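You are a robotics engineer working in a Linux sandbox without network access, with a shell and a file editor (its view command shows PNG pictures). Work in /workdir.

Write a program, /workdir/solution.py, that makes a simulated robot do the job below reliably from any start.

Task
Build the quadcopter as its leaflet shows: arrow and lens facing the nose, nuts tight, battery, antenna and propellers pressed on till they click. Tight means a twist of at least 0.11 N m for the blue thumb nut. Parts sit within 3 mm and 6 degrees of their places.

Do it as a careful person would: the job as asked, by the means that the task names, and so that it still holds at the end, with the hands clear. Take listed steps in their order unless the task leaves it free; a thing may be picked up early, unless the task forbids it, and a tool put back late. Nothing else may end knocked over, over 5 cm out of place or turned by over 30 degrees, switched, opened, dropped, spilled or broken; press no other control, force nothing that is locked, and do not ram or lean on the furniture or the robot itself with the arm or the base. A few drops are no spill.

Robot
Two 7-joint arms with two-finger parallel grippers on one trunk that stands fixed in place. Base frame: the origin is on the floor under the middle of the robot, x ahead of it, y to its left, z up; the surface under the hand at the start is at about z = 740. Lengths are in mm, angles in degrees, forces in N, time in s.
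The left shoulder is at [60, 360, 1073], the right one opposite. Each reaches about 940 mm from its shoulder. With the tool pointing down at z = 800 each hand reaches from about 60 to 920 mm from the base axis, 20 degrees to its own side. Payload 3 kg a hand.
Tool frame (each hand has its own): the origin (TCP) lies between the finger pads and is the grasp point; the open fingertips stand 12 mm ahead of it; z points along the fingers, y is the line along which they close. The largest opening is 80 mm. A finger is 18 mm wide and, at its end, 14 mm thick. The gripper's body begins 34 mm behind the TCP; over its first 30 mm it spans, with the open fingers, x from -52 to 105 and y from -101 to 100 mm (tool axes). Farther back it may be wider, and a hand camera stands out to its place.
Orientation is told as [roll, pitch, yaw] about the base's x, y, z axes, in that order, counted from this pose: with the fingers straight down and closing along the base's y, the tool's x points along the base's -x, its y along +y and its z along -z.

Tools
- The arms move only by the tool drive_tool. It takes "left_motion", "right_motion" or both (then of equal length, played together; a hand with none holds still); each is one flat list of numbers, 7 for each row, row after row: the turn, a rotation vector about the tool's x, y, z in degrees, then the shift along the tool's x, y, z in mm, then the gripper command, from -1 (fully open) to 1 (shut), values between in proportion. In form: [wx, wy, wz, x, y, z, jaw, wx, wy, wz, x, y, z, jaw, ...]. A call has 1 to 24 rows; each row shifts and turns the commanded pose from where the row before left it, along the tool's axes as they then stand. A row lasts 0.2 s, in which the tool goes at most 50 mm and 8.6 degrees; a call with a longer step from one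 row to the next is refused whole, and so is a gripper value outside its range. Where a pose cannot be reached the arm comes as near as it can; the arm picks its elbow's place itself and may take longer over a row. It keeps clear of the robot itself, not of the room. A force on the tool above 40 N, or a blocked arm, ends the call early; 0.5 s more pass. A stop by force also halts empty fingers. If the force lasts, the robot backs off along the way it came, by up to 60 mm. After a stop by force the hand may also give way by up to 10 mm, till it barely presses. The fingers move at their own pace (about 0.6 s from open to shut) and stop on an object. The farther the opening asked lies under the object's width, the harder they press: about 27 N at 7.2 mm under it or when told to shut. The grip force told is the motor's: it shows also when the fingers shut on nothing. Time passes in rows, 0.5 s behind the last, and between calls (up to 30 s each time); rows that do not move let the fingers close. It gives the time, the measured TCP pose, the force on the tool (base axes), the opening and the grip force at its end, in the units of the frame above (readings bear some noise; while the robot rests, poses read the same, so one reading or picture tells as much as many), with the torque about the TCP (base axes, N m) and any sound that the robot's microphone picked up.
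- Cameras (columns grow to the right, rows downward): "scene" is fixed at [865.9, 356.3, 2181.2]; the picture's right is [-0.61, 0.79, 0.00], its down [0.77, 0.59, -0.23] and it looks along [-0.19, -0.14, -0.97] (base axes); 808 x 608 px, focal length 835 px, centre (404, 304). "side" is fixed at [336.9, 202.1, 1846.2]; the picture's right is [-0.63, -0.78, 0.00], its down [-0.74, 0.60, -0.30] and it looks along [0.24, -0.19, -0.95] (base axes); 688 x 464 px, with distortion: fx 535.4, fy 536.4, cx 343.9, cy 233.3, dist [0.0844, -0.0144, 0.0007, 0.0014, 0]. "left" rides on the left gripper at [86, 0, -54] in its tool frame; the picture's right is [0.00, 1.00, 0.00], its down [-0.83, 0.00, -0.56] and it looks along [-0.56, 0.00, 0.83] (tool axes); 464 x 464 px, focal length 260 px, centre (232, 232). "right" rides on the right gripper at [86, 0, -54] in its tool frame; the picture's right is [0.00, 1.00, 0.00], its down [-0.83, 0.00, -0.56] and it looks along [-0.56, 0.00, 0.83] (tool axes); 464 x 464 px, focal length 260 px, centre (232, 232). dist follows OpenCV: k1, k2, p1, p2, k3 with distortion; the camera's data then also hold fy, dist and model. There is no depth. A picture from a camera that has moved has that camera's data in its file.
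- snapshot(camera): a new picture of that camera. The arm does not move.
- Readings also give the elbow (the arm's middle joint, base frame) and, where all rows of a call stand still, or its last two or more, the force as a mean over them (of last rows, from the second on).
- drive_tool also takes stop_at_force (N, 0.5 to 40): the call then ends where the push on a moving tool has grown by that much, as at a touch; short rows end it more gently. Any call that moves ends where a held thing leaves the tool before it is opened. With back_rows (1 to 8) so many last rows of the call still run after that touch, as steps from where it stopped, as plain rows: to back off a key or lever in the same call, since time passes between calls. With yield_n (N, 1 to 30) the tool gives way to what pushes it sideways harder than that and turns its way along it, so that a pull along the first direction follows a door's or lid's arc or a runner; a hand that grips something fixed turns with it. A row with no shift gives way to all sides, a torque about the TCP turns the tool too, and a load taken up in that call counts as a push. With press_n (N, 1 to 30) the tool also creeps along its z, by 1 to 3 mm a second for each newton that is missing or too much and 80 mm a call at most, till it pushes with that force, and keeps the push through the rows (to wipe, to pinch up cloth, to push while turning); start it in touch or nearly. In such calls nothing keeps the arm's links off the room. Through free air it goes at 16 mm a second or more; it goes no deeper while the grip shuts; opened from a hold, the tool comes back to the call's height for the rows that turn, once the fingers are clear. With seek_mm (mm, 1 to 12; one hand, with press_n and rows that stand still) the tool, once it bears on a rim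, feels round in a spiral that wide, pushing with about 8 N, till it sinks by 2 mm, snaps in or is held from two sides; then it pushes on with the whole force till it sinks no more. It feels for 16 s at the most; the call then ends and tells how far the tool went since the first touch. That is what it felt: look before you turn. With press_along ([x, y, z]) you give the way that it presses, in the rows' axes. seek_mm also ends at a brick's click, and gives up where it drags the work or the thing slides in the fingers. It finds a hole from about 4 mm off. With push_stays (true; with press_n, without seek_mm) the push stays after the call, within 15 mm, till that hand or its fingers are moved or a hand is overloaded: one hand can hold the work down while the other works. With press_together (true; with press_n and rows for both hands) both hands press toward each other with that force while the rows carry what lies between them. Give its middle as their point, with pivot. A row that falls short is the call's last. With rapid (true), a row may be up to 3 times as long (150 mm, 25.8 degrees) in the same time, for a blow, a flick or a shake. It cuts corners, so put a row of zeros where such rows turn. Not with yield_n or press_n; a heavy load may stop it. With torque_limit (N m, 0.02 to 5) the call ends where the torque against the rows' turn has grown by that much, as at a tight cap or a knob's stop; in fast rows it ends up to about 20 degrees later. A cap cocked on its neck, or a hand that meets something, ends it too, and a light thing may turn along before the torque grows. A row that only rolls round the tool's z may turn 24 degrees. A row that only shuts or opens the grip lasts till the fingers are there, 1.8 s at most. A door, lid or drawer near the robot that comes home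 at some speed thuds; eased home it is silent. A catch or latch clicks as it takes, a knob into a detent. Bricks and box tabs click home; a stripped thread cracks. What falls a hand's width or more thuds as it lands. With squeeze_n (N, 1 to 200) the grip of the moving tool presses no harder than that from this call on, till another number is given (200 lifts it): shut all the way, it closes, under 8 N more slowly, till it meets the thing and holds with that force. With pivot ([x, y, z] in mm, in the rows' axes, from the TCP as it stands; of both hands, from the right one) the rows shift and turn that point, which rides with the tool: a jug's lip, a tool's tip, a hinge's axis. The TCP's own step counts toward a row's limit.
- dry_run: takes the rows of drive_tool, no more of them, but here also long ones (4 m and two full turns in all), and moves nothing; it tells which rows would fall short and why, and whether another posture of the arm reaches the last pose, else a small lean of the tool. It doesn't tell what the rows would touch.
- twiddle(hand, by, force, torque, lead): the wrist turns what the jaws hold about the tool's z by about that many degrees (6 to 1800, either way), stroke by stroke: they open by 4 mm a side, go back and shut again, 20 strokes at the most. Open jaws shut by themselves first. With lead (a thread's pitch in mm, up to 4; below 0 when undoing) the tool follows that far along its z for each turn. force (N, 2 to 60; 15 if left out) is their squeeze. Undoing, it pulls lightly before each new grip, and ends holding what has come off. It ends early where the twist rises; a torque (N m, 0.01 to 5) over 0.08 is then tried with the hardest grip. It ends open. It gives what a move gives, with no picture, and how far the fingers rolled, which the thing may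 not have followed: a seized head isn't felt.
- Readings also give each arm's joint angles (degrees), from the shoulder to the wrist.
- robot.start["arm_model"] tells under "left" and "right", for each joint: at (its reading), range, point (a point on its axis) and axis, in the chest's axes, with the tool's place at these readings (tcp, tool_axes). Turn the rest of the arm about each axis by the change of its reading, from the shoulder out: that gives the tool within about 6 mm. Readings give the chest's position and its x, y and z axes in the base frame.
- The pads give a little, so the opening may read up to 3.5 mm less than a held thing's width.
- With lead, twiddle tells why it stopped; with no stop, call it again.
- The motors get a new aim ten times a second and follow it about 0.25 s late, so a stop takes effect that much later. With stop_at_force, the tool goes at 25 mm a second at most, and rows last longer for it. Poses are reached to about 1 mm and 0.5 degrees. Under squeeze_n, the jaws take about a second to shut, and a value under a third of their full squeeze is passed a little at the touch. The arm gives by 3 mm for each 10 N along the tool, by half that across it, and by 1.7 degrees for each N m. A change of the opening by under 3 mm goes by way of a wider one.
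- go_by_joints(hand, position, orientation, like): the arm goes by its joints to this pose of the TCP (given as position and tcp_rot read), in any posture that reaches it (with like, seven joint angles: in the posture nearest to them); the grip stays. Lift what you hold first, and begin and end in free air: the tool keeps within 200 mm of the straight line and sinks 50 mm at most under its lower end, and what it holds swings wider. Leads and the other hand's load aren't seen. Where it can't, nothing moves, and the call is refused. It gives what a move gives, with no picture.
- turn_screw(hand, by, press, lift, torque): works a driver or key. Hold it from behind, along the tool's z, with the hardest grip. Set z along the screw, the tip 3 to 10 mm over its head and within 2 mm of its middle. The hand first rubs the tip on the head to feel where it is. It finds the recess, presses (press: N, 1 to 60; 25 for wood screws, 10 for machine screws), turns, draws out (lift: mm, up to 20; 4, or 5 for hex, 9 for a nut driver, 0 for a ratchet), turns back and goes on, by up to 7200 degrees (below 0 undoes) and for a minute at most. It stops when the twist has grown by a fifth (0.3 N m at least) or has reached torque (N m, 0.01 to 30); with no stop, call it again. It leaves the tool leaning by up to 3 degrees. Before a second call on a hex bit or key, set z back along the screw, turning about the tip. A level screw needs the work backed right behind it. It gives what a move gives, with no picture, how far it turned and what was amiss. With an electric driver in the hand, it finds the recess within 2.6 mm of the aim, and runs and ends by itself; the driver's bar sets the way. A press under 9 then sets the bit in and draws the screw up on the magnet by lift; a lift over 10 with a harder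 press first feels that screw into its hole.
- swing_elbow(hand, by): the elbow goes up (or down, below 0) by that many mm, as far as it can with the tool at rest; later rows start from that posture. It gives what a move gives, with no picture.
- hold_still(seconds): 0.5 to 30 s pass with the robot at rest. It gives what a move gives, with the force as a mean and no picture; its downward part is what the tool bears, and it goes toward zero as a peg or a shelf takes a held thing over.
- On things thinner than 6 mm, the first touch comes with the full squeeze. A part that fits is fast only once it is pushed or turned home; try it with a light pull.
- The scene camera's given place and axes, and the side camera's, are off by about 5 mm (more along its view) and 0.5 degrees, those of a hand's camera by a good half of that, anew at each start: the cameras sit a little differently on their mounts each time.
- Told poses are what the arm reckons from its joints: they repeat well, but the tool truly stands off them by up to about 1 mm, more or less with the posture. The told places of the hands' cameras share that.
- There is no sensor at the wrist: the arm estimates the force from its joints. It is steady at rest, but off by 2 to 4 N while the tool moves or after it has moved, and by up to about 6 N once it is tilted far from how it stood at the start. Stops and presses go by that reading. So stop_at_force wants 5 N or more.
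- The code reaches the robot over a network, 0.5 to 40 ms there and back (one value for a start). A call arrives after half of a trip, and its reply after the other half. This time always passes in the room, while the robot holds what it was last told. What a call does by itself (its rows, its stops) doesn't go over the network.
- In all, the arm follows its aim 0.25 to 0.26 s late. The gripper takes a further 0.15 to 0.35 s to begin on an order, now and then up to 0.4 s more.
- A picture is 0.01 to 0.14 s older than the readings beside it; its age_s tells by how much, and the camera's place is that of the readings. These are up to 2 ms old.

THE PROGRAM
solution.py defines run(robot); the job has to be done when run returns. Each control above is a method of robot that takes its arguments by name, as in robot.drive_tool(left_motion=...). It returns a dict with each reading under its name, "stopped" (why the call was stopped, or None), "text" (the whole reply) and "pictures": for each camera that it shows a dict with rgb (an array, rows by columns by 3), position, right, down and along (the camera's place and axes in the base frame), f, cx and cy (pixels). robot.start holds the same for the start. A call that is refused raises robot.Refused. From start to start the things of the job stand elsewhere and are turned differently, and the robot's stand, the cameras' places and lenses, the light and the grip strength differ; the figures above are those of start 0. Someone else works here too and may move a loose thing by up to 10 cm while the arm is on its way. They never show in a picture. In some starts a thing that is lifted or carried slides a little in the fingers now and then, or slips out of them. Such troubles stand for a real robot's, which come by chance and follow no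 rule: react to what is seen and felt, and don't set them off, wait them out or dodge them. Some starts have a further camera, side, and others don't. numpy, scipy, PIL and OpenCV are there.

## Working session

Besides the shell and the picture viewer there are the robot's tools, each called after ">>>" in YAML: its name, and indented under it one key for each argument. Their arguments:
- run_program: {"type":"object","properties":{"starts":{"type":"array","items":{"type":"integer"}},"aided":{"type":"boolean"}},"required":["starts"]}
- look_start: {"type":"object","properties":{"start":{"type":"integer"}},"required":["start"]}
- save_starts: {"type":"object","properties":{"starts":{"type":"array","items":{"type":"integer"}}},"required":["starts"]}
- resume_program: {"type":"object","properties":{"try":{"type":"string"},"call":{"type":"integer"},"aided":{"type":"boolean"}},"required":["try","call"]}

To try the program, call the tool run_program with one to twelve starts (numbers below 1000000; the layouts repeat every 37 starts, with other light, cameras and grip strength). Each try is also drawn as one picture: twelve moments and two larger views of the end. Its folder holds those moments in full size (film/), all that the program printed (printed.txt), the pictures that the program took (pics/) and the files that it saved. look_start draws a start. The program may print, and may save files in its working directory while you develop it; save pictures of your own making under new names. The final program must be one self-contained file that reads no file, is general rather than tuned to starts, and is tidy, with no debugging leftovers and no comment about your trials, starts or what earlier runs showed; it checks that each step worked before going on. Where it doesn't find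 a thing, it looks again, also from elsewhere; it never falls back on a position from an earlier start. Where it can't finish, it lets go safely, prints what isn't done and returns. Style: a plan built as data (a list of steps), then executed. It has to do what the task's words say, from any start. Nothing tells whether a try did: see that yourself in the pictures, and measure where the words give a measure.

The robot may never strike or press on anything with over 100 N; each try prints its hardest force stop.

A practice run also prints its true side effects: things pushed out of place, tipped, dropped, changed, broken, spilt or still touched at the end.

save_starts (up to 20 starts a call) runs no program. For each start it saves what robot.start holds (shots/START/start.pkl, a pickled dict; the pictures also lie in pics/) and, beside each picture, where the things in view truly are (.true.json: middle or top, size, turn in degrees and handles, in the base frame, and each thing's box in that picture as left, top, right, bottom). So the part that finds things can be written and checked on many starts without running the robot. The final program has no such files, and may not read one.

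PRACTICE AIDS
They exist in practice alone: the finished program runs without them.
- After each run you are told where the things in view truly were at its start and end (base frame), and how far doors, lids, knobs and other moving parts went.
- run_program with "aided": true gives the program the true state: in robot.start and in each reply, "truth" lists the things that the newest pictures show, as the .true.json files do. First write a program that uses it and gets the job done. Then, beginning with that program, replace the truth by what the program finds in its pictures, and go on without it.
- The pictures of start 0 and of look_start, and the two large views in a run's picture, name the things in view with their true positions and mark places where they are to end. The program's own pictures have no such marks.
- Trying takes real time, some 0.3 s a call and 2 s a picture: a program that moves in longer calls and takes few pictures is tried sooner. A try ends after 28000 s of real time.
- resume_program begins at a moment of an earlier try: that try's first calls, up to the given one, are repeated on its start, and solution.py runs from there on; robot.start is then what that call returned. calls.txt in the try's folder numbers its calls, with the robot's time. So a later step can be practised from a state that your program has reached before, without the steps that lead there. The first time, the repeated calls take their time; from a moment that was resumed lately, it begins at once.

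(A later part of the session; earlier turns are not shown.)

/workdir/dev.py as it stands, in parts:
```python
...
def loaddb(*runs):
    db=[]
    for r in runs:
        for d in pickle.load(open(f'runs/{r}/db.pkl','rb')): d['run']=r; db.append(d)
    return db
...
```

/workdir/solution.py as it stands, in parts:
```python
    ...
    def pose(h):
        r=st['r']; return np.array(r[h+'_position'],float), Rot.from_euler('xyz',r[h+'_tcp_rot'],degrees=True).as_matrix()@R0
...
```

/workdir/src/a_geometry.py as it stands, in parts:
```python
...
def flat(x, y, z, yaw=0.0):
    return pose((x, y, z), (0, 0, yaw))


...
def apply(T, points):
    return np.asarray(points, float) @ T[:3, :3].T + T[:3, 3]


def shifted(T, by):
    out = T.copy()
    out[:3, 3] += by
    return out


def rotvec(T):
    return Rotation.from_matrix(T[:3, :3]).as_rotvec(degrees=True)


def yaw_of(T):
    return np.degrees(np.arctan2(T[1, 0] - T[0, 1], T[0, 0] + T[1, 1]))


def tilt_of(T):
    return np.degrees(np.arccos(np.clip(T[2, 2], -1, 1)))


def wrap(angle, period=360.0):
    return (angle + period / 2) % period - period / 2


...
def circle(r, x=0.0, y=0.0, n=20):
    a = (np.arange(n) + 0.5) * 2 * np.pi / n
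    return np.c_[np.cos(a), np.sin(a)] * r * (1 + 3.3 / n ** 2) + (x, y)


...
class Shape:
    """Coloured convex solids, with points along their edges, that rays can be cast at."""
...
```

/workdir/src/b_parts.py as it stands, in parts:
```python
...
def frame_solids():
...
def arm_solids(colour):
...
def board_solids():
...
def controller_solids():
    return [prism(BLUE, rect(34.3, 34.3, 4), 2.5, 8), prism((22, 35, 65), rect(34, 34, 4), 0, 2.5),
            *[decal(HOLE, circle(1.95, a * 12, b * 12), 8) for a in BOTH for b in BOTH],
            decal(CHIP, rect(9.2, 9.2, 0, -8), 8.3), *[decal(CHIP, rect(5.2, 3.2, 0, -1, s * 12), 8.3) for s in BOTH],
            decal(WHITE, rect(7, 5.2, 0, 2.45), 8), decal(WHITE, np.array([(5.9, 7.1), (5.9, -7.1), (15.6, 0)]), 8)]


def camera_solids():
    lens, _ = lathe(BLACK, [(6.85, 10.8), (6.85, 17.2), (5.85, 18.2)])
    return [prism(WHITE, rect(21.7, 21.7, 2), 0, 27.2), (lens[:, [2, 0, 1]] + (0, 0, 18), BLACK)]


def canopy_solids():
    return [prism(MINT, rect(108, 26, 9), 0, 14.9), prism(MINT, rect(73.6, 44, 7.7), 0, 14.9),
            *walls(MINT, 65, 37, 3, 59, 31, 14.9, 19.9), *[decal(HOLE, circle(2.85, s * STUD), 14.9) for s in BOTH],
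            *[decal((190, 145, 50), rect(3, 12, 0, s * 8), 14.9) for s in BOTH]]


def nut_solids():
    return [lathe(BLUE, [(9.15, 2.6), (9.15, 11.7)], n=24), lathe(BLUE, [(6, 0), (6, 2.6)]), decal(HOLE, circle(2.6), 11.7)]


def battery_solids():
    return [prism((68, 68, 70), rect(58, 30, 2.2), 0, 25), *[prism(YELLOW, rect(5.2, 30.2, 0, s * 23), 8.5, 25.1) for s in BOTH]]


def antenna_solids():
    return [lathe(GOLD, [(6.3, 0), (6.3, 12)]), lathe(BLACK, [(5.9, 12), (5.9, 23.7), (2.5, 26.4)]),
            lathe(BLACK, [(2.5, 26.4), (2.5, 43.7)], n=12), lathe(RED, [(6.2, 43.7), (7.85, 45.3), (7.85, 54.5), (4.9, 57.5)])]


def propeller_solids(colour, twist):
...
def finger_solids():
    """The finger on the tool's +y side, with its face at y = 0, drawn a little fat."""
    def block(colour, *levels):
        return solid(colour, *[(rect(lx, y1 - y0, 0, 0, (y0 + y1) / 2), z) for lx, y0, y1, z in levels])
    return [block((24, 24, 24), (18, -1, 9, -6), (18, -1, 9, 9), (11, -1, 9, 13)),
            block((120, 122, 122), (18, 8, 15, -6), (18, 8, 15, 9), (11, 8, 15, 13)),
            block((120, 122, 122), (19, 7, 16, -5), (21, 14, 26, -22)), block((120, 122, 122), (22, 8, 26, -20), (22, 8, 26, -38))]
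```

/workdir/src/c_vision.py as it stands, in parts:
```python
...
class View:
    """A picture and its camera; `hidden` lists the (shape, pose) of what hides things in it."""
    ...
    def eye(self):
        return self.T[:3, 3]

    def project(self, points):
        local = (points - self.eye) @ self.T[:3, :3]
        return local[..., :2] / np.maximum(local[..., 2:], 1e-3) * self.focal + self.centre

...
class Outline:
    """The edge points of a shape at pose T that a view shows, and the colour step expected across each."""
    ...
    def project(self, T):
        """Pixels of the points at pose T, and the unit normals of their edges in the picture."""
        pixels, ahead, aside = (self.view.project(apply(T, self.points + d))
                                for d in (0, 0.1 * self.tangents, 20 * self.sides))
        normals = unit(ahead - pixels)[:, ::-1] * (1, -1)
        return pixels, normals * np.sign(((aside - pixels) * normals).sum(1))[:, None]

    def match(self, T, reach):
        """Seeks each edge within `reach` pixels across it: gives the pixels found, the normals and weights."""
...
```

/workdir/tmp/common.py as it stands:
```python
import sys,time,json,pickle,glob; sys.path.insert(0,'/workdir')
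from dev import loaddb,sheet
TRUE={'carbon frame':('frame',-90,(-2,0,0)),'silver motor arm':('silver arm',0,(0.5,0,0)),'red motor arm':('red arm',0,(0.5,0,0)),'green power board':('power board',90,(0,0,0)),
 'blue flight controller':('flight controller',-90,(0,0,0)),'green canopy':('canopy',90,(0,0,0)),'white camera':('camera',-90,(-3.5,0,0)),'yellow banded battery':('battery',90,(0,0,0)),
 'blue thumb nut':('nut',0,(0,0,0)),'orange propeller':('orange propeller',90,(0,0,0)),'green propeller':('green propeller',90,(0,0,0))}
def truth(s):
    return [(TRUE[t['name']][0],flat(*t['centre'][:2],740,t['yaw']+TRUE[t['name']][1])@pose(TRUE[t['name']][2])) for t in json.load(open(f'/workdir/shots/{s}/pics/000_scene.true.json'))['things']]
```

```bash
cd /workdir && cat >> src/c_vision.py <<'EOF'

    def equations(self, T, found, tolerance):
        """Weighted misses of the matched edges in pixels, and their slopes for steps of the shape and of the camera."""
        pixels, normals, weights = found
        camera = inv(self.view.T) @ T
        local = apply(camera, self.points)
        miss = ((pixels - self.view.project(apply(T, self.points))) * normals).sum(1)
        slope = normals * self.view.focal / local[:, 2:]
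        slope = np.c_[slope, -(slope * local[:, :2]).sum(1) / local[:, 2]]
        own = slope @ camera[:3, :3]
        slopes = np.c_[own, np.radians(np.cross(self.points, own)), -slope, -np.radians(np.cross(local, slope))]
        weights = np.sqrt(weights * min(1, 80 / max(len(miss), 1))) / (1 + (miss / tolerance) ** 2) / 0.45
        return miss * weights, slopes * weights[:, None]

    def support(self, T):
        """For each edge point, how well the picture shows an edge right there, from 0 to 1."""
        pixels, _, weights = self.match(T, 2)
        return weights * np.exp(-0.5 * (np.linalg.norm(pixels - self.project(T)[0], axis=1) / 0.9) ** 4)


def offset_of(T):
    return np.r_[T[:3, 3], rotvec(T)]


def fit(shape, T, views, slack, around=(), reaches=(6, 4, 2.5, 1.5), limit=700, prior=None):
    """The pose at which the shape's edges lie on those in the views, and the share of its edges that is found.

    `slack` tells how far it may be from the prior pose, along and about its own axes."""
    prior = T if prior is None else prior
    stiffness = 1 / np.array(slack, float)
    drawn = None
    for reach in reaches:
        if drawn is None or np.abs(offset_of(inv(drawn) @ T)).max() > 1.5:
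            drawn, outlines = T, [Outline(shape, T, view, around, limit) for view in views]
            outlines = [outline for outline in outlines if len(outline.points) > 5]
        if not outlines:
            return T, 0.0
        matches = [outline.match(T, reach) for outline in outlines]
        for tolerance in (reach, reach / 2, reach / 2):
            misses, slopes = zip(*[o.equations(T, found, tolerance) for o, found in zip(outlines, matches)])
            A = np.vstack([np.vstack(slopes)[:, :6], np.diag(stiffness)])
            b = np.concatenate([*misses, -offset_of(inv(prior) @ T) * stiffness])
            step = np.linalg.solve(A.T @ A, A.T @ b)
            T = T @ pose(step[:3], step[3:])
    return T, float(np.concatenate([outline.support(T) for outline in outlines]).mean())


def calibrate(shape, T, views, mount, around=()):
    """Fits the pose of a shape that lies on the table together with the error of the camera's mount."""
    stiffness = 1 / np.array([50, 50, 0.02, 0.15, 0.15, 50, 3, 3, 3, 0.4, 0.4, 0.4])
    prior = T
    for view in views:
        view.T = view.told @ mount
    seen = [fit(shape, T, [view], (5, 5, 3, 0.5, 0.5, 5), around, (9, 6, 4, 2.5, 1.5)) for view in views]
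    best = max(score for _, score in seen)
    outlines = [(Outline(shape, own, view, around), own) for (own, score), view in zip(seen, views) if score > 0.7 * best]
    matches = [outline.match(own, 1.5) for outline, own in outlines]
    for tolerance in (20, 10, 5, 2, 1, 0.7, 0.7):
        misses, slopes = zip(*[o.equations(T, found, tolerance) for (o, _), found in zip(outlines, matches)])
        A = np.vstack([*slopes, np.diag(stiffness)])
        b = np.concatenate([*misses, -np.r_[offset_of(inv(prior) @ T), offset_of(mount)] * stiffness])
        step = np.linalg.solve(A.T @ A, A.T @ b)
        T, mount = T @ pose(step[:3], step[3:6]), mount @ pose(step[6:9], step[9:])
        for view in views:
            view.T = view.told @ mount
    return T, mount, float(np.concatenate([outline.support(T) for outline, _ in outlines]).mean())
EOF
cat > build.py <<'EOF'
"""build.py [extra files...]: concatenates src/*.py (+ extras) into solution.py"""
import glob,sys
files=sorted(glob.glob('/workdir/src/*.py'))+sys.argv[1:]
open('/workdir/solution.py','w').write(''.join(open(f).read() for f in files))
print('built',len(files),'files')
EOF
cat > tmp/lib.py <<'EOF'
import glob
for f in sorted(glob.glob('/workdir/src/*.py')): exec(compile(open(f).read(),f,'exec'))
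exec(open('/workdir/tmp/common.py').read())
def overlay(view,items,box=None,scale=2,around=()):
    im=cv2.resize(np.clip(view.image,0,255).astype(np.uint8),None,fx=scale,fy=scale,interpolation=cv2.INTER_CUBIC)
    for shape,T in items:
        o=Outline(shape,T,view,around)
        if not len(o.points): continue
        px=o.project(T)[0]; s=o.support(T)
        for p,q in zip(px,s): cv2.circle(im,tuple(np.round(((p+0.5)*scale-0.5)*16).astype(int).tolist()),10,(0,255,0) if q>0.5 else (255,0,255),-1,cv2.LINE_AA,4)
    if box is not None:
        c,h=box; im=cv2.getRectSubPix(im,(2*h,2*h),tuple(map(float,(np.array(c)+0.5)*scale)))
    return im
EOF
cat > tmp/t1.py <<'EOF'
exec(open('/workdir/tmp/lib.py').read())
FING=Shape(finger_solids())
def fingers(tcp,w): return [(FING,tcp@flat(0,0,0,a)@pose((0,w/2,0))) for a in (0,180)]
db=loaddb('004_start25')
print(sorted(set((d['name'],d['h']) for d in db)), db[0].keys())
tr=truth(25)
T=[t for k,t in tr if k=='frame'][0]
S=Shape(frame_solids())
vs=[]
for d in db:
    if 'frame' in d['name']:
        tcp=np.eye(4); tcp[:3,:3]=d['R']; tcp[:3,3]=d['p']
        vs.append(View(d['cam'],hidden=fingers(tcp,d['w']))); print(d['p'],yaw_of(tcp@pose(rot=(0,180,0))).round(),tilt_of(tcp).round())
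t=time.time(); T2,m,s=calibrate(S,T,vs,np.eye(4)); print(time.time()-t,offset_of(T),offset_of(T2).round(2),offset_of(m).round(2),s)
for v in vs:
    t=time.time();T3,s=fit(S,T2@pose((2,-2,0),(0,0,2)),[v],(5,5,3,1,1,5)); print(offset_of(inv(T2)@T3).round(2),round(s,2),round(time.time()-t,2))
EOF
python tmp/t1.py
```

```text
[('blue flight controller', 'left'), ('carbon frame', 'left'), ('green power board', 'left'), ('orange propeller', 'right'), ('silver motor arm', 'left')] dict_keys(['name', 'h', 'cam', 'p', 'R', 't', 'w', 'q', 'run'])
[425.7 -43.  809.2] -174.0 180.0
[474.  -37.7 809.4] -174.0 180.0
[476.6 -82.9 808.8] -84.0 180.0
[471.1 -35.8 809. ] -84.0 180.0
[515.4 -33.5 809.4] 6.0 180.0
[467.8 -38.8 809.1] 6.0 180.0
[466.2   7.1 808.8] 96.0 180.0
[471.3 -40.8 809.2] 96.0 180.0
[512.2 -34.3 824. ] 6.0 146.0
0.6026132106781006 [470.79094307 -36.01095621 740.           0.           0.
 -84.        ] [ 4.7143e+02 -3.3880e+01  7.4001e+02  1.0000e-02 -3.0000e-02 -8.3650e+01] [-0.56  0.29  3.25  0.22  0.08 -0.15] 0.7270056356858332
[ 0.24 -0.02 -0.15  0.07  0.05  0.03] 0.67 0.05
[ 0.11 -0.09 -0.1   0.1   0.07 -0.05] 0.82 0.05
[-0.03  0.09 -0.23 -0.   -0.06  0.  ] 0.76 0.05
[-0.08 -0.2  -0.   -0.07  0.   -0.01] 0.73 0.05
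[ 0.13 -0.07 -0.05 -0.07  0.01 -0.02] 0.72 0.04
[-0.11  0.19  0.08 -0.05  0.06  0.01] 0.85 0.04
[ 0.01  0.07 -0.09  0.    0.12 -0.01] 0.76 0.03
[-0.12 -0.    0.24  0.02 -0.09 -0.05] 0.79 0.03
[ 0.02 -0.24  0.06  0.01  0.04  0.01] 0.64 0.03
```

```bash
cd /workdir && cat > src/e_hand.py <<'EOF'


# ---------------------------------------------------------------- a hand with its camera

DOWN = pose(rot=(0, 180, 0))
FINGER = Shape(finger_solids())


class Setback(Exception):
    """A step did not go as planned."""


def tool(x, y, z, yaw=0.0, pitch=0.0, roll=0.0):
    """A pose of the tool: pointing down and turned by yaw, then leaning about its own y and x."""
    return flat(x, y, z, yaw) @ DOWN @ pose(rot=(0, pitch, 0)) @ pose(rot=(roll, 0, 0))


def backed(T, by):
    return T @ pose((0, 0, -by))


def raised(T, by):
    return shifted(T, (0, 0, by))


class Hand:
    def __init__(self, robot, name):
        self.robot, self.name = robot, name
        model = robot.start['arm_model'][name]
        self.shoulder = np.array(robot.start['chest position']) + model['point'][0]
        self.side = np.sign(self.shoulder[1])
        self.mount, self.opening = np.eye(4), 80.0
        self.read(robot.start)
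        self.aim = self.tcp

    def read(self, reply):
        turn = Rotation.from_euler('xyz', reply[self.name + '_tcp_rot'], degrees=True).as_rotvec(degrees=True)
        self.tcp = pose(reply[self.name + '_position'], turn) @ DOWN
        self.width = reply[self.name + '_gripper_width']
        self.force = np.array(reply[self.name + '_contact_force'], float)
        self.reply = reply

    def bearing(self, p):
        return np.degrees(np.arctan2(p[1] - self.shoulder[1], p[0] - self.shoulder[0]))

    def spin(self, T):
        """How far the wrist is turned from the middle of its range at pose T."""
        return wrap(yaw_of(T @ DOWN) - self.bearing(T[:3, 3]) + 45 * self.side)

    def stretch(self, T):
        """The least distance from the shoulder to the wrist at pose T."""
        x, y, z = apply(inv(backed(T, 207)), self.shoulder)
        return np.hypot(np.hypot(x, y) - 88, z)

    def reaches(self, T):
        return abs(self.spin(T)) < 150 and self.stretch(T) < 700

    def path(self, a, b, step=45.0):
        """Poses on the way from a to b, turning the way round that the wrist allows."""
        yaws = [self.spin(T) + self.bearing(T[:3, 3]) - 45 * self.side for T in (a, b)]
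        leans = [rotvec(flat(0, 0, 0, -yaw) @ T @ DOWN) for yaw, T in zip(yaws, (a, b))]
        turn = abs(yaws[1] - yaws[0]) + np.linalg.norm(leans[1] - leans[0])
        n = int(np.ceil(max(np.linalg.norm(b[:3, 3] - a[:3, 3]) / step, turn / 8.2, 1)))
        return [flat(*(a[:3, 3] + s * (b[:3, 3] - a[:3, 3])), yaws[0] + s * (yaws[1] - yaws[0]))
                @ pose(rot=leans[0] + s * (leans[1] - leans[0])) @ DOWN for s in np.arange(1, n + 1) / n]

    def rows(self, poses):
        steps = [inv(a) @ b for a, b in zip([self.aim] + poses, poses)]
        return [float(v) for step in steps for v in (*rotvec(step), *step[:3, 3], 1 - self.opening / 40)]

    def drive(self, poses, **options):
        """Runs through the poses; gives False where the robot stopped before the last."""
        for first in range(0, len(poses), 24):
            batch = poses[first:first + 24]
            self.read(self.robot.drive_tool(**{self.name + '_motion': self.rows(batch)}, **options))
            if self.reply['stopped'] or 'is now the measured' in self.reply['text']:
                self.aim = self.tcp
                return False
            self.aim = batch[-1]
        return True

    def go(self, *goals, step=45.0, still=1, **options):
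        poses = [T for a, b in zip((self.aim,) + goals, goals) for T in self.path(a, b, step)]
        return self.drive(poses + poses[-1:] * still, **options)

    def open(self, width, **options):
        self.opening = float(np.clip(width, 0, 80))
        self.drive([self.aim] * 3, **options)

    def look(self):
        picture = self.robot.snapshot(camera=self.name)['pictures'][self.name]
        fingers = [(FINGER, self.tcp @ flat(0, 0, 0, a) @ pose((0, self.width / 2, 0))) for a in (0, 180)]
        return View(picture, self.mount, fingers)
EOF
mkdir -p exp && cat > exp/dev0.py <<'EOF'


import pickle, os
TRUE={'carbon frame':('frame',-90,(-2,0,0)),'silver motor arm':('silver arm',0,(0.5,0,0)),'red motor arm':('red arm',0,(0.5,0,0)),'green power board':('power board',90,(0,0,0)),
 'blue flight controller':('flight controller',-90,(0,0,0)),'green canopy':('canopy',90,(0,0,0)),'white camera':('camera',-90,(-3.5,0,0)),'yellow banded battery':('battery',90,(0,0,0)),
 'blue thumb nut':('nut',0,(0,0,0)),'orange propeller':('orange propeller',90,(0,0,0)),'green propeller':('green propeller',90,(0,0,0))}
def true_parts(things):
    return [(TRUE[t['name']][0],flat(*t['centre'][:2],740,t['yaw']+TRUE[t['name']][1])@pose(TRUE[t['name']][2])) for t in things if t['name'] in TRUE]
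SOL={'frame':frame_solids(),'red arm':arm_solids(RED),'silver arm':arm_solids(SILVER),'power board':board_solids(),'flight controller':controller_solids(),'camera':camera_solids(),
 'canopy':canopy_solids(),'nut':nut_solids(),'battery':battery_solids(),'antenna':antenna_solids(),'orange propeller':propeller_solids(ORANGE,1),'green propeller':propeller_solids(MINT,-1)}
SH={k:Shape(v) for k,v in SOL.items()}
np.set_printoptions(suppress=True,precision=2,linewidth=200)
def o(T): return offset_of(T)
def rep(h,msg=''):
    r=h.reply; print(f'[{r["time"]:.0f}] {msg}: err',o(inv(h.aim)@h.tcp),'z',round(h.tcp[2,3]-740,2),'F',h.force,'w',h.width,r[h.name+'_gripper_force'],'|',r['stopped'],[ (k,v) for k,v in r.items() if 'sound' in k or 'hear' in k])
EOF
cat > exp/e1.py <<'EOF'
def run(robot):
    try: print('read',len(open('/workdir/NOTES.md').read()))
    except Exception as e: print('no read',e)
    print(os.getcwd())
    parts=true_parts(robot.start['truth'])
    L,R=Hand(robot,'left'),Hand(robot,'right')
    R.go(tool(350,-480,1020))
    F=[T for k,T in parts if k=='frame'][0]
    def spot(T,h,**k):
        return T
    vs=[]
    c=F[:3,3]
    for yaw in (-135,-45,45):
        L.go(tool(c[0],c[1],740+110,yaw)); vs.append(L.look())
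    F,L.mount,s=calibrate(SH['frame'],F,vs,np.eye(4)); print('cal',o(F),o(L.mount),s)
    def grip(h,T,p,yaw):
        return min([T@tool(*p,yaw+a) for a in (0,180)],key=lambda G:abs(h.spin(G)))
    G=F@tool(POCKET,0,17.5,180)
    print('spin',L.spin(G))
    L.opening=42; L.go(backed(G,60)); v=L.look()
    F,s=fit(SH['frame'],F,[v],(5,5,0.3,0.2,0.2,5)); print(o(F),s)
    G=F@tool(POCKET,0,17.5,180)
    L.go(G,step=5,stop_at_force=8); rep(L,'down')
    L.open(0); rep(L,'shut'); print(L.reply['text'])
    v=L.look(); F1,s=fit(SH['frame'],F,[v],(2,2,0.5,1,1,3)); print('held',o(inv(F)@F1),s)
    inh=inv(L.tcp)@F1
    L.go(raised(L.aim,70)); rep(L,'up')
    v=L.look(); F2,s=fit(SH['frame'],L.tcp@inh,[v],(2,2,2,3,5,3),reaches=(12,8,5,3,1.5)); print('lifted',o(inv(L.tcp@inh)@F2),s)
    site=flat(395,90,740,90)
    P=site@inv(inh); print('spin',L.spin(P))
    L.go(raised(P,70),raised(P,15)); rep(L,'over')
    L.go(raised(P,-0.5),step=2,stop_at_force=8); rep(L,'set')
    L.open(42); L.go(raised(L.aim,70)); v=L.look()
    F,s=fit(SH['frame'],site,[v],(5,5,0.5,0.2,0.2,5)); print('site',o(inv(site)@F),s)
    placed=[]
    def pick(h,kind,T,p,yaw,w,goal):
        Gs=[(tool(*p,yaw+a)) for a in (0,180)]
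        g=min(Gs,key=lambda g:max(abs(h.spin(T@g)),abs(h.spin(goal@g))))
        print('spins',h.spin(T@g),h.spin(goal@g),h.stretch(T@g))
        h.opening=w+16
        h.go(raised(h.aim,740+120-h.aim[2,3]),backed(T@g,100)); v1=h.look()
        T,s=fit(SH[kind],T,[v1],(8,8,0.3,0.2,0.2,8)); print(kind,o(T),s)
        h.go(backed(T@g,40)); v2=h.look()
        T,s=fit(SH[kind],T,[v1,v2],(8,8,0.7,0.3,0.3,8)); print(kind,o(T),s)
        h.go(T@g,step=5,stop_at_force=8); rep(h,'down'); h.open(0); rep(h,'shut')
        v=h.look(); T1,s=fit(SH[kind],T,[v],(2,2,0.3,1,1,3)); print('held',o(inv(T)@T1),s)
        inh=inv(h.tcp)@T1
        h.go(raised(h.aim,100)); rep(h,'up')
        return inh
    def place(h,kind,inh,seat,entry,push,w,off=(0,0,0)):
        nonlocal F
        h.go(raised(F@seat@inv(inh),100),raised(F@seat@inv(inh),entry+35))
        vs=[]
        for k,up in enumerate((entry+4,entry+4,None)):
            v=h.look()
            T,s=fit(SH[kind],h.tcp@inh,[v],(1,0.5,0.5,1,2,1)); print(' inhand',o(inv(h.tcp@inh)@T),round(s,2)); inh=inv(h.tcp)@T
            v.hidden.append((SH[kind],T)); vs.append(v)
            F1,s=fit(SH['frame'],F,vs,(5,5,1,0.3,0.3,5),[(SH[k2],F@S) for k2,S in placed]); print(' frame',o(inv(F)@F1),round(s,2)); F=F1
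            want=F@seat@pose(off)
            e=o(inv(want)@T); print(' error',e)
            if up is None or (k and np.abs(e[:2]).max()<0.3): break
            aim=raised(want@inv(inh),up)
            if k: aim=aim@inv(h.tcp)@h.aim; h.go(raised(aim,6),aim,step=3)
            else: h.go(aim,step=8)
        h.go(raised(h.aim,-e[2]-push/3.3),step=1,stop_at_force=push+5,still=2); rep(h,'in'); print(h.reply['text'])
        v=h.look(); T,s=fit(SH[kind],h.tcp@inh,[v],(1,0.5,1,1,3,1)); print(' inhand',o(inv(h.tcp@inh)@T),round(s,2),'seat err',o(inv(F@seat)@T))
        h.opening=w+8; h.drive([raised(h.tcp,0)]*4); h.go(raised(h.aim,50),step=15); v=h.look()
        F1,s=fit(SH['frame'],F,[v],(5,5,0.5,0.3,0.3,5),[(SH[k2],F@S) for k2,S in placed+[(kind,seat)]]); print(' frame',o(inv(F)@F1),round(s,2)); F=F1
        T,s=fit(SH[kind],F@seat,[v],(2,2,2,2,3,3),[(SH['frame'],F)]+[(SH[k2],F@S) for k2,S in placed]); print(' result',o(inv(F@seat)@T),round(s,2))
        placed.append((kind,seat))
    arms={k:sorted([T for k2,T in parts if k2==k],key=lambda T:T[0,3]) for k in ('red arm','silver arm')}
    for kind,i,a,off in (('red arm',0,-45,(0,0,0)),('silver arm',0,45,(0,0.8,0)),('silver arm',1,-135,(0,1.6,0))):
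        seat=flat(0,0,0,a)@flat(ARM,0,0)
        inh=pick(L,kind,arms[kind][i],(-17,0,14.5),0,16,F@seat)
        place(L,kind,inh,seat,8,8,16,off)
    pickle.dump(dict(F=F,placed=placed,mount=L.mount),open('state.pkl','wb'))
EOF
python build.py exp/dev0.py exp/e1.py && python -c "import solution"
```

```text
built 6 files
```

>>> run_program:
  starts: [0]
  aided: true

```text
start 0: the program ran to its end; ended at 101 s after 76 calls; force stops 0; side effects: none; picture: runs/007_start0/film.png
truly, at the start (base frame, mm): carbon frame middle [550.0, 80.0, 766.0], turned -85.0 degrees; red motor arm middle [882.0, 426.0, 760.0], turned -61.0 degrees; silver motor arm middle [611.0, 459.0, 760.0], turned -99.0 degrees; red motor arm middle [519.0, 437.0, 760.0], turned -63.0 degrees; silver motor arm middle [664.0, 279.0, 760.0], turned -180.0 degrees; green power board middle [562.0, 209.0, 748.0], turned 96.0 degrees; blue flight controller middle [753.0, 209.0, 744.0], turned -144.0 degrees; white camera middle [782.0, -195.0, 754.0], turned -84.0 degrees; green canopy middle [767.0, 361.0, 750.0], turned 92.0 degrees; orange propeller middle [561.0, -33.0, 745.0], turned 114.0 degrees; green propeller middle [681.0, -193.0, 745.0], turned 96.0 degrees; orange propeller middle [405.0, -227.0, 745.0], turned -2.0 degrees; green propeller middle [511.0, -305.0, 745.0], turned -115.0 degrees; blue thumb nut middle [817.0, -276.0, 746.0], turned 93.0 degrees; blue thumb nut middle [571.0, -169.0, 746.0], turned -147.0 degrees; yellow banded battery middle [668.0, -71.0, 753.0], turned 40.0 degrees
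truly, at the end (base frame, mm): carbon frame middle [394.0, 91.0, 766.0], turned 180.0 degrees; red motor arm middle [882.0, 426.0, 760.0], turned -61.0 degrees; silver motor arm middle [341.0, 142.0, 760.0], turned 135.0 degrees; red motor arm middle [446.0, 142.0, 760.0], turned 45.0 degrees; silver motor arm middle [449.0, 38.0, 766.0], turned -45.0 degrees; green power board middle [562.0, 209.0, 748.0], turned 96.0 degrees; blue flight controller middle [753.0, 209.0, 744.0], turned -144.0 degrees; white camera middle [782.0, -195.0, 754.0], turned -84.0 degrees; green canopy middle [767.0, 361.0, 750.0], turned 92.0 degrees; orange propeller middle [561.0, -33.0, 745.0], turned 114.0 degrees; green propeller middle [681.0, -193.0, 745.0], turned 96.0 degrees; orange propeller middle [405.0, -227.0, 745.0], turned -2.0 degrees; green propeller middle [511.0, -305.0, 745.0], turned -115.0 degrees; blue thumb nut middle [817.0, -276.0, 746.0], turned 93.0 degrees; blue thumb nut middle [571.0, -169.0, 746.0], turned -147.0 degrees; yellow banded battery middle [668.0, -71.0, 753.0], turned 40.0 degrees
18]
 frame [-0.42 -0.2  -0.12  0.06  0.12  0.02] 0.85
 result [ 0.42  0.37 -0.18  0.26  0.08  0.21] 0.83
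spins -127.57293366471382 39.78106124293561 549.2865252063526
silver arm [ 662.02  278.65  740.     -0.06    0.02 -179.63] 0.7904695719514755
silver arm [ 661.79  278.79  739.64   -0.24    0.05 -179.69] 0.740790600958297
[85] down: err [-0.03  0.57  0.19  0.06  0.05  0.11] z 13.9 F [-0.9 -1.7  1.3] w 31.4 0.0 | None []
[86] shut: err [-0.13  0.57  0.09  0.06  0.05  0.11] z 14.0 F [-1.1 -1.5  1.3] w 15.2 27.2 | None []
held [ 0.33  0.43  0.09  0.01 -0.31 -0.55] 0.6959603821793097
[88] up: err [-0.03  0.37 -0.61  0.06  0.15  0.11] z 114.7 F [ 0.2 -1.2 -0.3] w 15.2 26.9 | None []
 inhand [-2.2  -0.51  0.23  0.25  0.09  0.1 ] 0.79
 frame [ 0.76  0.7   0.52  0.14  0.06 -0.02] 0.78
 error [-1.13 -2.45 42.86  0.49 -0.11 -0.41]
 inhand [ 0.23 -0.52 -0.15  0.    0.14  0.01] 0.71
 frame [-0.08 -0.04  0.06 -0.01  0.06  0.05] 0.71
 error [ 0.03 -0.46 11.23  0.03  0.28  0.04]
 inhand [-0.03  0.67  0.05 -0.18 -0.02  0.01] 0.74
 frame [-0.28 -0.24 -0.3  -0.02  0.07 -0.02] 0.64
 error [-0.1   0.82 12.93 -0.11 -0.17  0.08]
[98] in: err [0. 0. 0. 0. 0. 0.] z 21.4 F [-0.8  0.1  2.4] w 15.2 27.0 | stopped in row 11 (left hand): the force on the tool changed by as much as was asked; the commanded pose now lies on the row's line, as far along as the tool got []
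time: 98.3
left_position: [438.0, 49.0, 761.4]
left_tcp_rot: [-0.2, 0.1, -44.6]
left_contact_force: [-0.8, 0.1, 2.4]
left_wrist_torque: [0.07, -0.1, 0.04]
left_gripper_width: 15.2
left_gripper_force: 27.0
left_joint angles: [35.6, 27.4, 3.0, 136.9, -4.4, 15.9, -2.1]
left_elbow: [234.9, 229.1, 1316.2]
right_position: [349.8, -479.6, 1019.5]
right_tcp_rot: [0.0, 0.0, 0.0]
right_contact_force: [-3.4, 0.8, 0.0]
right_wrist_torque: [-0.09, -0.33, -0.09]
right_gripper_width: 79.9
right_gripper_force: 0.0
right_joint angles: [-7.5, -41.4, -15.4, 163.1, -12.0, 57.8, -12.7]
right_elbow: [-91.0, -362.0, 1363.0]
left joints allow a turn about the tool's z of: [250.0, -170.0]
chest position: [-0.1, -0.1, 1073.0]
chest axes: [[1.0, 0.0, 0.0], [0.0, 1.0, 0.0], [0.0, 0.0, 1.0]]
stopped in row 11 (left hand): the force on the tool changed by as much as was asked; the commanded pose now lies on the row's line, as far along as the tool got
 inhand [-0.23 -0.48 -2.37 -0.03  4.25 -0.16] 0.62 seat err [ 0.11  2.36  4.87 -0.15  4.08 -0.09]
 frame [-0.16 -0.04  0.12  0.03 -0.09 -0.04] 0.69
 result [-0.37  2.2   3.12 -0.72  1.33 -0.26] 0.56
```

```bash
cd /workdir && grep -v '^\(left\|right\|chest\|time\)' runs/007_start0/printed.txt | head -80; ls runs/007_start0 runs/007_start0/pics | head -80; head -20 runs/007_start0/calls.txt
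```

```text
read 2605
/workdir/runs/007_start0
cal [ 551.03   80.1   740.     -0.06    0.01 -175.37] [-1.02 -2.87  3.44  0.07 -0.    0.08] 0.79618662817059
spin 83.82764351127804
[ 551.07   80.35  739.7    -0.23   -0.06 -175.36] 0.8436728778422504
[18] down: err [ 0.57 -0.26 -0.7   0.07 -0.35  0.24] z 18.1 F [ 0.3 -0.7  0.8] w 42.2 0.1 | None []
[19] shut: err [ 0.17 -0.19 -1.1   0.07  0.15  0.24] z 18.5 F [ 0.6 -0.7 -0.6] w 28.5 26.5 | None []
held [-1.06 -0.04  0.41 -0.21 -0.1   0.11] 0.7114567816393323
[20] up: err [-0.08  0.39 -0.7   0.07  0.25  0.24] z 88.1 F [-0.9 -1.6 -0.8] w 28.5 26.5 | None []
lifted [ 0.41 -0.35  0.32 -0.1  -0.02  0.03] 0.7174569830457951
spin -14.837474896934054
[24] over: err [ 0.34 -0.18 -0.93 -0.18  0.15 -0.25] z 34.0 F [ 0.1 -0.7 -1.1] w 28.5 27.2 | None []
[26] set: err [-0.46 -0.48 -1.13 -0.18  0.16  0.15] z 18.7 F [-0.4 -1.1 -0.4] w 28.5 26.9 | None []
site [-1.19  1.68 -0.26  0.01 -0.15 -0.22] 0.7484103541831232
spins -29.490337075263426 121.35558806798156 389.16043938995455
red arm [518.79 436.21 739.86   0.04   0.05 -62.85] 0.8349886991019524
red arm [519.   436.09 739.49  -0.17  -0.24 -62.88] 0.8307152634230156
[35] down: err [-0.21 -0.46 -1.39 -0.12 -0.12  0.02] z 15.3 F [ 0.6 -0.7  1.5] w 32.6 0.1 | None []
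[36] shut: err [-0.21 -0.46 -1.49 -0.12 -0.12  0.02] z 15.4 F [ 0.9 -0.3  1.6] w 15.5 27.5 | None []
held [ 0.37 -0.9   0.37 -0.04 -0.14  1.38] 0.7346441037282089
[38] up: err [ 0.3  -1.21 -0.39 -0.12 -0.02  0.02] z 114.3 F [ 0.  -1.  -1.6] w 15.5 27.2 | None []
 inhand [-0.61  2.04  0.08 -0.44  0.03  0.  ] 0.74
 frame [ 1.1   0.58  0.34 -0.02  0.1   0.01] 0.84
 error [-1.26  1.15 43.3  -0.53 -0.04 -0.28]
 inhand [-0.45 -0.08  0.14  0.33  0.58 -0.02] 0.69
 frame [-0.04 -0.1   0.01 -0.06 -0.04  0.  ] 0.78
 error [-0.83 -0.31 12.76  0.41  0.59 -0.3 ]
 inhand [ 0.32 -0.1   0.12  0.14 -0.42 -0.01] 0.68
 frame [-0.   -0.01  0.01 -0.01 -0.01 -0.01] 0.77
 error [ 0.14  0.75 12.25 -0.06 -0.2   0.3 ]
[49] in: err [ 0.07  0.12 -3.88  0.13  0.25  0.08] z 16.0 F [-2.8  1.3  9.9] w 15.5 27.3 | None []
 inhand [-0.39  0.25 -0.18 -0.    0.1   0.07] 0.6 seat err [ 0.12  0.54  0.33 -0.06 -0.01  0.26]
 frame [-0.32 -0.26 -0.37  0.05  0.11 -0.03] 0.85
 result [ 0.06  0.57 -0.2   0.03 -0.2   0.41] 0.82
spins 114.22708809533106 37.833791909715046 490.42192982359654
silver arm [609.31 458.41 740.07   0.05  -0.04 -99.48] 0.9275642565719245
silver arm [609.1  458.5  739.7    0.17  -0.06 -99.48] 0.8689029909201371
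[58] down: err [-0.5  -0.26 -0.47 -0.24  0.08  0.02] z 14.7 F [-0.1 -0.9  0.9] w 31.4 0.1 | None []
[60] shut: err [-0.5  -0.26 -0.47 -0.24 -0.02  0.02] z 14.7 F [-0.1 -0.7  0.8] w 15.5 27.2 | None []
held [-0.15 -0.63  0.19  0.01 -0.3   1.25] 0.7123223523128583
[61] up: err [ 0.51 -0.32  0.03  0.06 -0.12  0.02] z 114.2 F [-0.1 -0.8 -1.1] w 15.5 26.9 | None []
 inhand [-0.18  2.36  0.06  1.06  0.17 -0.28] 0.45
 frame [-0.26 -0.78 -0.32 -0.19 -0.05 -0.12] 0.85
 error [ 0.1   2.39 42.77  1.1   0.24 -0.23]
 inhand [ 0.16 -0.29  0.11 -1.14 -0.16  0.25] 0.7
 frame [ 0.11  0.53  0.66  0.06 -0.44  0.39] 0.7
 error [-0.69 -1.09 10.43 -0.86  0.46 -0.26]
 inhand [ 0.09 -0.06 -0.34 -0.01  0.07  0.08] 0.7
 frame [-0.11 -0.06 -0.14  0.04  0.05 -0.05] 0.71
 error [ 0.15  0.29 12.41 -0.05  0.    0.26]
[73] in: err [0. 0. 0. 0. 0. 0.] z 16.4 F [ 0.5 -1.1  1.5] w 15.5 27.5 | stopped in row 16 (left hand): the force on the tool changed by as much as was asked; the commanded pose now lies on the row's line, as far along as the tool got []
stopped in row 16 (left hand): the force on the tool changed by as much as was asked; the commanded pose now lies on the row's line, as far along as the tool got
 inhand [ 0.31  0.13  0.4   0.07  0.04 -0.08] 0.69 seat err [0.11 0.48 1.57 0.13 0.14 0.18]
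 frame [-0.42 -0.2  -0.12  0.06  0.12  0.02] 0.85
 result [ 0.42  0.37 -0.18  0.26  0.08  0.21] 0.83
spins -127.57293366471382 39.78106124293561 549.2865252063526
silver arm [ 662.02  278.65  740.     -0.06    0.02 -179.63] 0.7904695719514755
silver arm [ 661.79  278.79  739.64   -0.24    0.05 -179.69] 0.740790600958297
[85] down: err [-0.03  0.57  0.19  0.06  0.05  0.11] z 13.9 F [-0.9 -1.7  1.3] w 31.4 0.0 | None []
[86] shut: err [-0.13  0.57  0.09  0.06  0.05  0.11] z 14.0 F [-1.1 -1.5  1.3] w 15.2 27.2 | None []
held [ 0.33  0.43  0.09  0.01 -0.31 -0.55] 0.6959603821793097
[88] up: err [-0.03  0.37 -0.61  0.06  0.15  0.11] z 114.7 F [ 0.2 -1.2 -0.3] w 15.2 26.9 | None []
 inhand [-2.2  -0.51  0.23  0.25  0.09  0.1 ] 0.79
 frame [ 0.76  0.7   0.52  0.14  0.06 -0.02] 0.78
 error [-1.13 -2.45 42.86  0.49 -0.11 -0.41]
 inhand [ 0.23 -0.52 -0.15  0.    0.14  0.01] 0.71
 frame [-0.08 -0.04  0.06 -0.01  0.06  0.05] 0.71
 error [ 0.03 -0.46 11.23  0.03  0.28  0.04]
 inhand [-0.03  0.67  0.05 -0.18 -0.02  0.01] 0.74
 frame [-0.28 -0.24 -0.3  -0.02  0.07 -0.02] 0.64
 error [-0.1   0.82 12.93 -0.11 -0.17  0.08]
[98] in: err [0. 0. 0. 0. 0. 0.] z 21.4 F [-0.8  0.1  2.4] w 15.2 27.0 | stopped in row 11 (left hand): the force on the tool changed by as much as was asked; the commanded pose now lies on the row's line, as far along as the tool got []
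stopped in row 11 (left hand): the force on the tool changed by as much as was asked; the commanded pose now lies on the row's line, as far along as the tool got
 inhand [-0.23 -0.48 -2.37 -0.03  4.25 -0.16] 0.62 seat err [ 0.11  2.36  4.87 -0.15  4.08 -0.09]
 frame [-0.16 -0.04  0.12  0.03 -0.09 -0.04] 0.69
 result [-0.37  2.2   3.12 -0.72  1.33 -0.26] 0.56
runs/007_start0:
calls.txt
film
film.png
pics
printed.txt
solution.py
state.pkl

runs/007_start0/pics:
000_left.json
000_left.png
000_right.json
000_right.png
000_scene.json
000_scene.png
000_side.json
000_side.png
004_left.json
004_left.png
006_left.json
006_left.png
009_left.json
009_left.png
011_left.json
011_left.png
015_left.json
015_left.png
017_left.json
017_left.png
023_left.json
023_left.png
026_left.json
026_left.png
028_left.json
028_left.png
032_left.json
032_left.png
036_left.json
036_left.png
038_left.json
038_left.png
040_left.json
040_left.png
043_left.json
043_left.png
046_left.json
046_left.png
049_left.json
049_left.png
051_left.json
051_left.png
055_left.json
055_left.png
059_left.json
059_left.png
061_left.json
061_left.png
063_left.json
063_left.png
066_left.json
066_left.png
069_left.json
069_left.png
072_left.json
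072_left.png
074_left.json
074_left.png
078_left.json
078_left.png
082_left.json
082_left.png
084_left.json
084_left.png
086_left.json
086_left.png
089_left.json
089_left.png
092_left.json
092_left.png
1 2.4 s drive_tool
2 6.5 s drive_tool
3 6.5 s snapshot
4 9.4 s drive_tool
5 9.4 s snapshot
6 12.3 s drive_tool
7 12.3 s snapshot
8 14.2 s drive_tool
9 14.2 s snapshot
10 17.6 s drive_tool
11 19.1 s drive_tool
12 19.1 s snapshot
13 20.2 s drive_tool
14 20.2 s snapshot
15 23.8 s drive_tool
16 26.1 s drive_tool
17 27.4 s drive_tool
18 28.5 s drive_tool
19 28.5 s snapshot
20 30.9 s drive_tool
```

View /workdir/runs/007_start0/film.png

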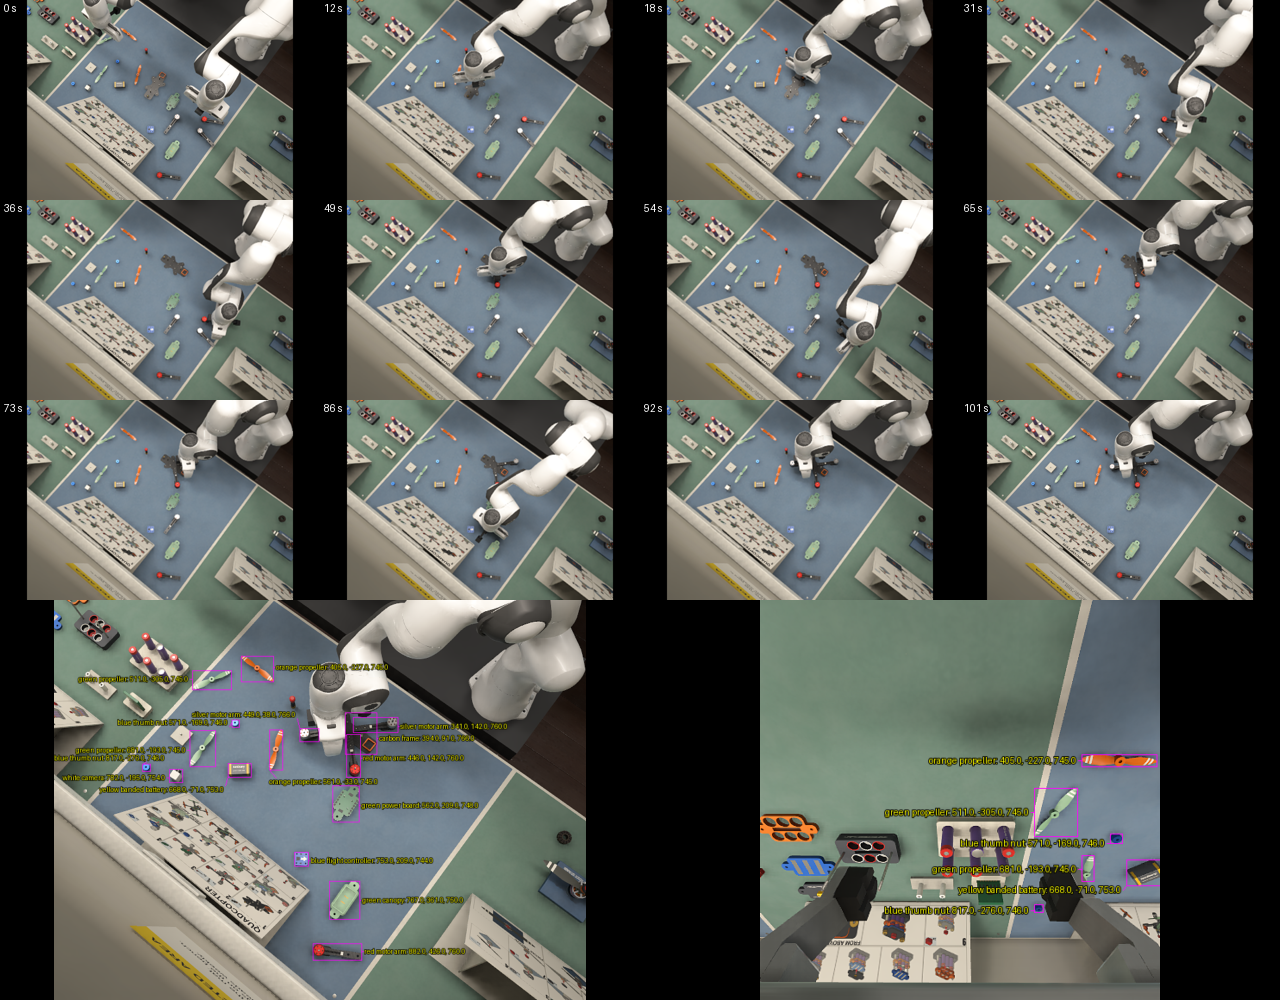

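```bash
cd /workdir
cat > exp/e2.py <<'EOF'
def run(robot):
    L,R=Hand(robot,'left'),Hand(robot,'right')
    R.go(tool(350,-480,1020))
    rng=np.random.default_rng(0)
    def e(G): return np.r_[L.tcp[:3,3]-G[:3,3],rotvec(L.tcp@inv(G))]
    for i in range(5):
        G=tool(400+rng.uniform(-40,40),90+rng.uniform(-40,40),815,rng.uniform(-170,30))
        L.go(tool(560,400,860,rng.uniform(-90,90)))
        L.go(raised(G,45),still=0); print('---',e(raised(G,45)))
        for k in range(3): L.drive([L.aim]); print('still',e(raised(G,45)))
        L.read(robot.hold_still(seconds=2)); print('hold ',e(raised(G,45)))
        L.go(raised(G,12),step=8,still=0); print('down ',e(raised(G,12)))
        for k in range(2): L.drive([L.aim]); print('still',e(raised(G,12)))
        for k in range(2):
            L.go(raised(G,18),raised(G,12),step=3); print('again',e(raised(G,12)))
        for k in range(4):
            L.go(raised(G,9-3*k),step=1,still=0); print('slow ',e(raised(G,9-3*k)))
EOF
python build.py exp/dev0.py exp/e2.py && python -c "import solution"
```

```text
built 6 files
```

>>> run_program:
  starts: [0]
  aided: true

```text
start 0: the program ran to its end; ended at 107 s after 77 calls; force stops 0; side effects: none; picture: runs/008_start0/film.png
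truly, at the start (base frame, mm): carbon frame middle [550.0, 80.0, 766.0], turned -85.0 degrees; red motor arm middle [882.0, 426.0, 760.0], turned -61.0 degrees; silver motor arm middle [611.0, 459.0, 760.0], turned -99.0 degrees; red motor arm middle [519.0, 437.0, 760.0], turned -63.0 degrees; silver motor arm middle [664.0, 279.0, 760.0], turned -180.0 degrees; green power board middle [562.0, 209.0, 748.0], turned 96.0 degrees; blue flight controller middle [753.0, 209.0, 744.0], turned -144.0 degrees; white camera middle [782.0, -195.0, 754.0], turned -84.0 degrees; green canopy middle [767.0, 361.0, 750.0], turned 92.0 degrees; orange propeller middle [561.0, -33.0, 745.0], turned 114.0 degrees; green propeller middle [681.0, -193.0, 745.0], turned 96.0 degrees; orange propeller middle [405.0, -227.0, 745.0], turned -2.0 degrees; green propeller middle [511.0, -305.0, 745.0], turned -115.0 degrees; blue thumb nut middle [817.0, -276.0, 746.0], turned 93.0 degrees; blue thumb nut middle [571.0, -169.0, 746.0], turned -147.0 degrees; yellow banded battery middle [668.0, -71.0, 753.0], turned 40.0 degrees
truly, at the end (base frame, mm): carbon frame middle [550.0, 80.0, 766.0], turned -85.0 degrees; red motor arm middle [882.0, 426.0, 760.0], turned -61.0 degrees; silver motor arm middle [611.0, 459.0, 760.0], turned -99.0 degrees; red motor arm middle [519.0, 437.0, 760.0], turned -63.0 degrees; silver motor arm middle [664.0, 279.0, 760.0], turned -180.0 degrees; green power board middle [562.0, 209.0, 748.0], turned 96.0 degrees; blue flight controller middle [753.0, 209.0, 744.0], turned -144.0 degrees; white camera middle [782.0, -195.0, 754.0], turned -84.0 degrees; green canopy middle [767.0, 361.0, 750.0], turned 92.0 degrees; orange propeller middle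 [561.0, -33.0, 745.0], turned 114.0 degrees; green propeller middle [681.0, -193.0, 745.0], turned 96.0 degrees; orange propeller middle [405.0, -227.0, 745.0], turned -2.0 degrees; green propeller middle [511.0, -305.0, 745.0], turned -115.0 degrees; blue thumb nut middle [817.0, -276.0, 746.0], turned 93.0 degrees; blue thumb nut middle [571.0, -169.0, 746.0], turned -147.0 degrees; yellow banded battery middle [668.0, -71.0, 753.0], turned 40.0 degrees
slow  [ 0.24  1.02 -0.3  -0.25  0.13  0.01]
--- [ 0.24  0.38  0.1   0.22  0.06 -0.33]
still [ 0.04  0.48 -0.1   0.22  0.06 -0.23]
still [ 0.14  0.48 -0.1   0.22  0.06 -0.23]
still [ 0.14  0.48 -0.1   0.22  0.06 -0.23]
hold  [ 0.14  0.48 -0.1   0.22  0.06 -0.23]
down  [ 0.14  0.98  0.2   0.22  0.06 -0.23]
still [ 0.34  1.08 -0.5   0.22  0.06 -0.23]
still [ 0.34  1.08 -0.4   0.22  0.06 -0.23]
again [ 0.34  1.08 -0.1   0.22  0.06 -0.23]
again [ 0.34  0.78 -0.3   0.15  0.13 -0.23]
slow  [ 0.24  0.88 -0.6   0.22  0.06 -0.23]
slow  [ 0.34  0.78 -0.1   0.22  0.06 -0.23]
slow  [ 0.14  0.98  0.    0.22  0.06 -0.23]
slow  [ 0.14  0.88  0.1   0.22  0.06 -0.23]
--- [-0.09  0.99 -1.1   0.41  0.05  0.03]
still [ 0.21  0.59 -0.3   0.21  0.08 -0.27]
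still [ 0.21  0.59 -0.4   0.21  0.08 -0.27]
still [ 0.21  0.59 -0.3   0.21  0.08 -0.27]
hold  [ 0.21  0.59 -0.4   0.21  0.08 -0.27]
down  [ 0.11  0.69 -0.4   0.21  0.08 -0.27]
still [ 0.11  0.69 -0.3   0.21  0.08 -0.27]
still [ 0.21  0.69 -0.2   0.21  0.08 -0.27]
again [ 0.21  0.69 -0.2   0.21  0.08 -0.27]
again [ 0.21  0.69 -0.6   0.21  0.08 -0.27]
slow  [ 0.31  0.69 -0.5   0.21  0.08 -0.27]
slow  [ 0.11  0.59 -0.9   0.21  0.08 -0.27]
slow  [ 0.11  0.99 -0.1   0.21  0.08 -0.27]
slow  [ 0.21  0.79 -0.3   0.21  0.08 -0.27]
--- [-0.59  0.51 -0.4   0.17  0.14  0.17]
still [-0.09  0.61 -0.2  -0.01  0.22 -0.03]
still [-0.09  0.71 -0.3  -0.01  0.22 -0.03]
still [-0.09  0.71 -0.2  -0.01  0.22 -0.03]
hold  [-0.09  0.71 -0.2  -0.01  0.22 -0.03]
down  [ 0.61  0.81 -0.9  -0.01  0.22 -0.13]
still [ 0.61  1.01 -0.6  -0.01  0.22 -0.03]
still [ 0.61  1.01 -0.6  -0.01  0.22 -0.03]
again [ 0.11  0.51 -0.4  -0.01  0.22 -0.03]
again [ 0.21  0.71 -0.5  -0.01  0.22 -0.13]
slow  [ 0.21  0.51 -0.6  -0.01  0.22 -0.13]
slow  [ 0.41  0.71 -0.7  -0.01  0.22 -0.13]
slow  [ 0.61  0.71 -0.7  -0.01  0.22 -0.03]
slow  [ 0.51  0.71 -0.7  -0.01  0.22 -0.03]
--- [ 0.25 -0.22 -0.3   0.13  0.06 -0.24]
still [ 0.45  0.28 -0.3  -0.06  0.13 -0.04]
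still [ 0.45  0.28 -0.3  -0.06  0.13 -0.04]
still [ 0.45  0.28 -0.3  -0.06  0.13 -0.04]
hold  [ 0.45  0.28 -0.3  -0.06  0.13 -0.04]
down  [-0.05  0.38 -0.6  -0.06  0.13 -0.04]
still [ 0.05  0.58 -0.7  -0.06  0.13 -0.04]
still [ 0.05  0.58 -0.6  -0.06  0.13 -0.04]
again [ 0.15  0.78 -0.3  -0.06  0.13 -0.04]
again [-0.05  1.18 -0.6  -0.06  0.13 -0.04]
slow  [ 0.45  0.88 -0.8  -0.06  0.13 -0.04]
slow  [ 0.35  1.18 -0.8  -0.06  0.13 -0.04]
slow  [ 0.35  1.28 -1.   -0.06  0.13 -0.04]
slow  [ 0.35  1.38 -0.3  -0.06  0.13 -0.04]
```

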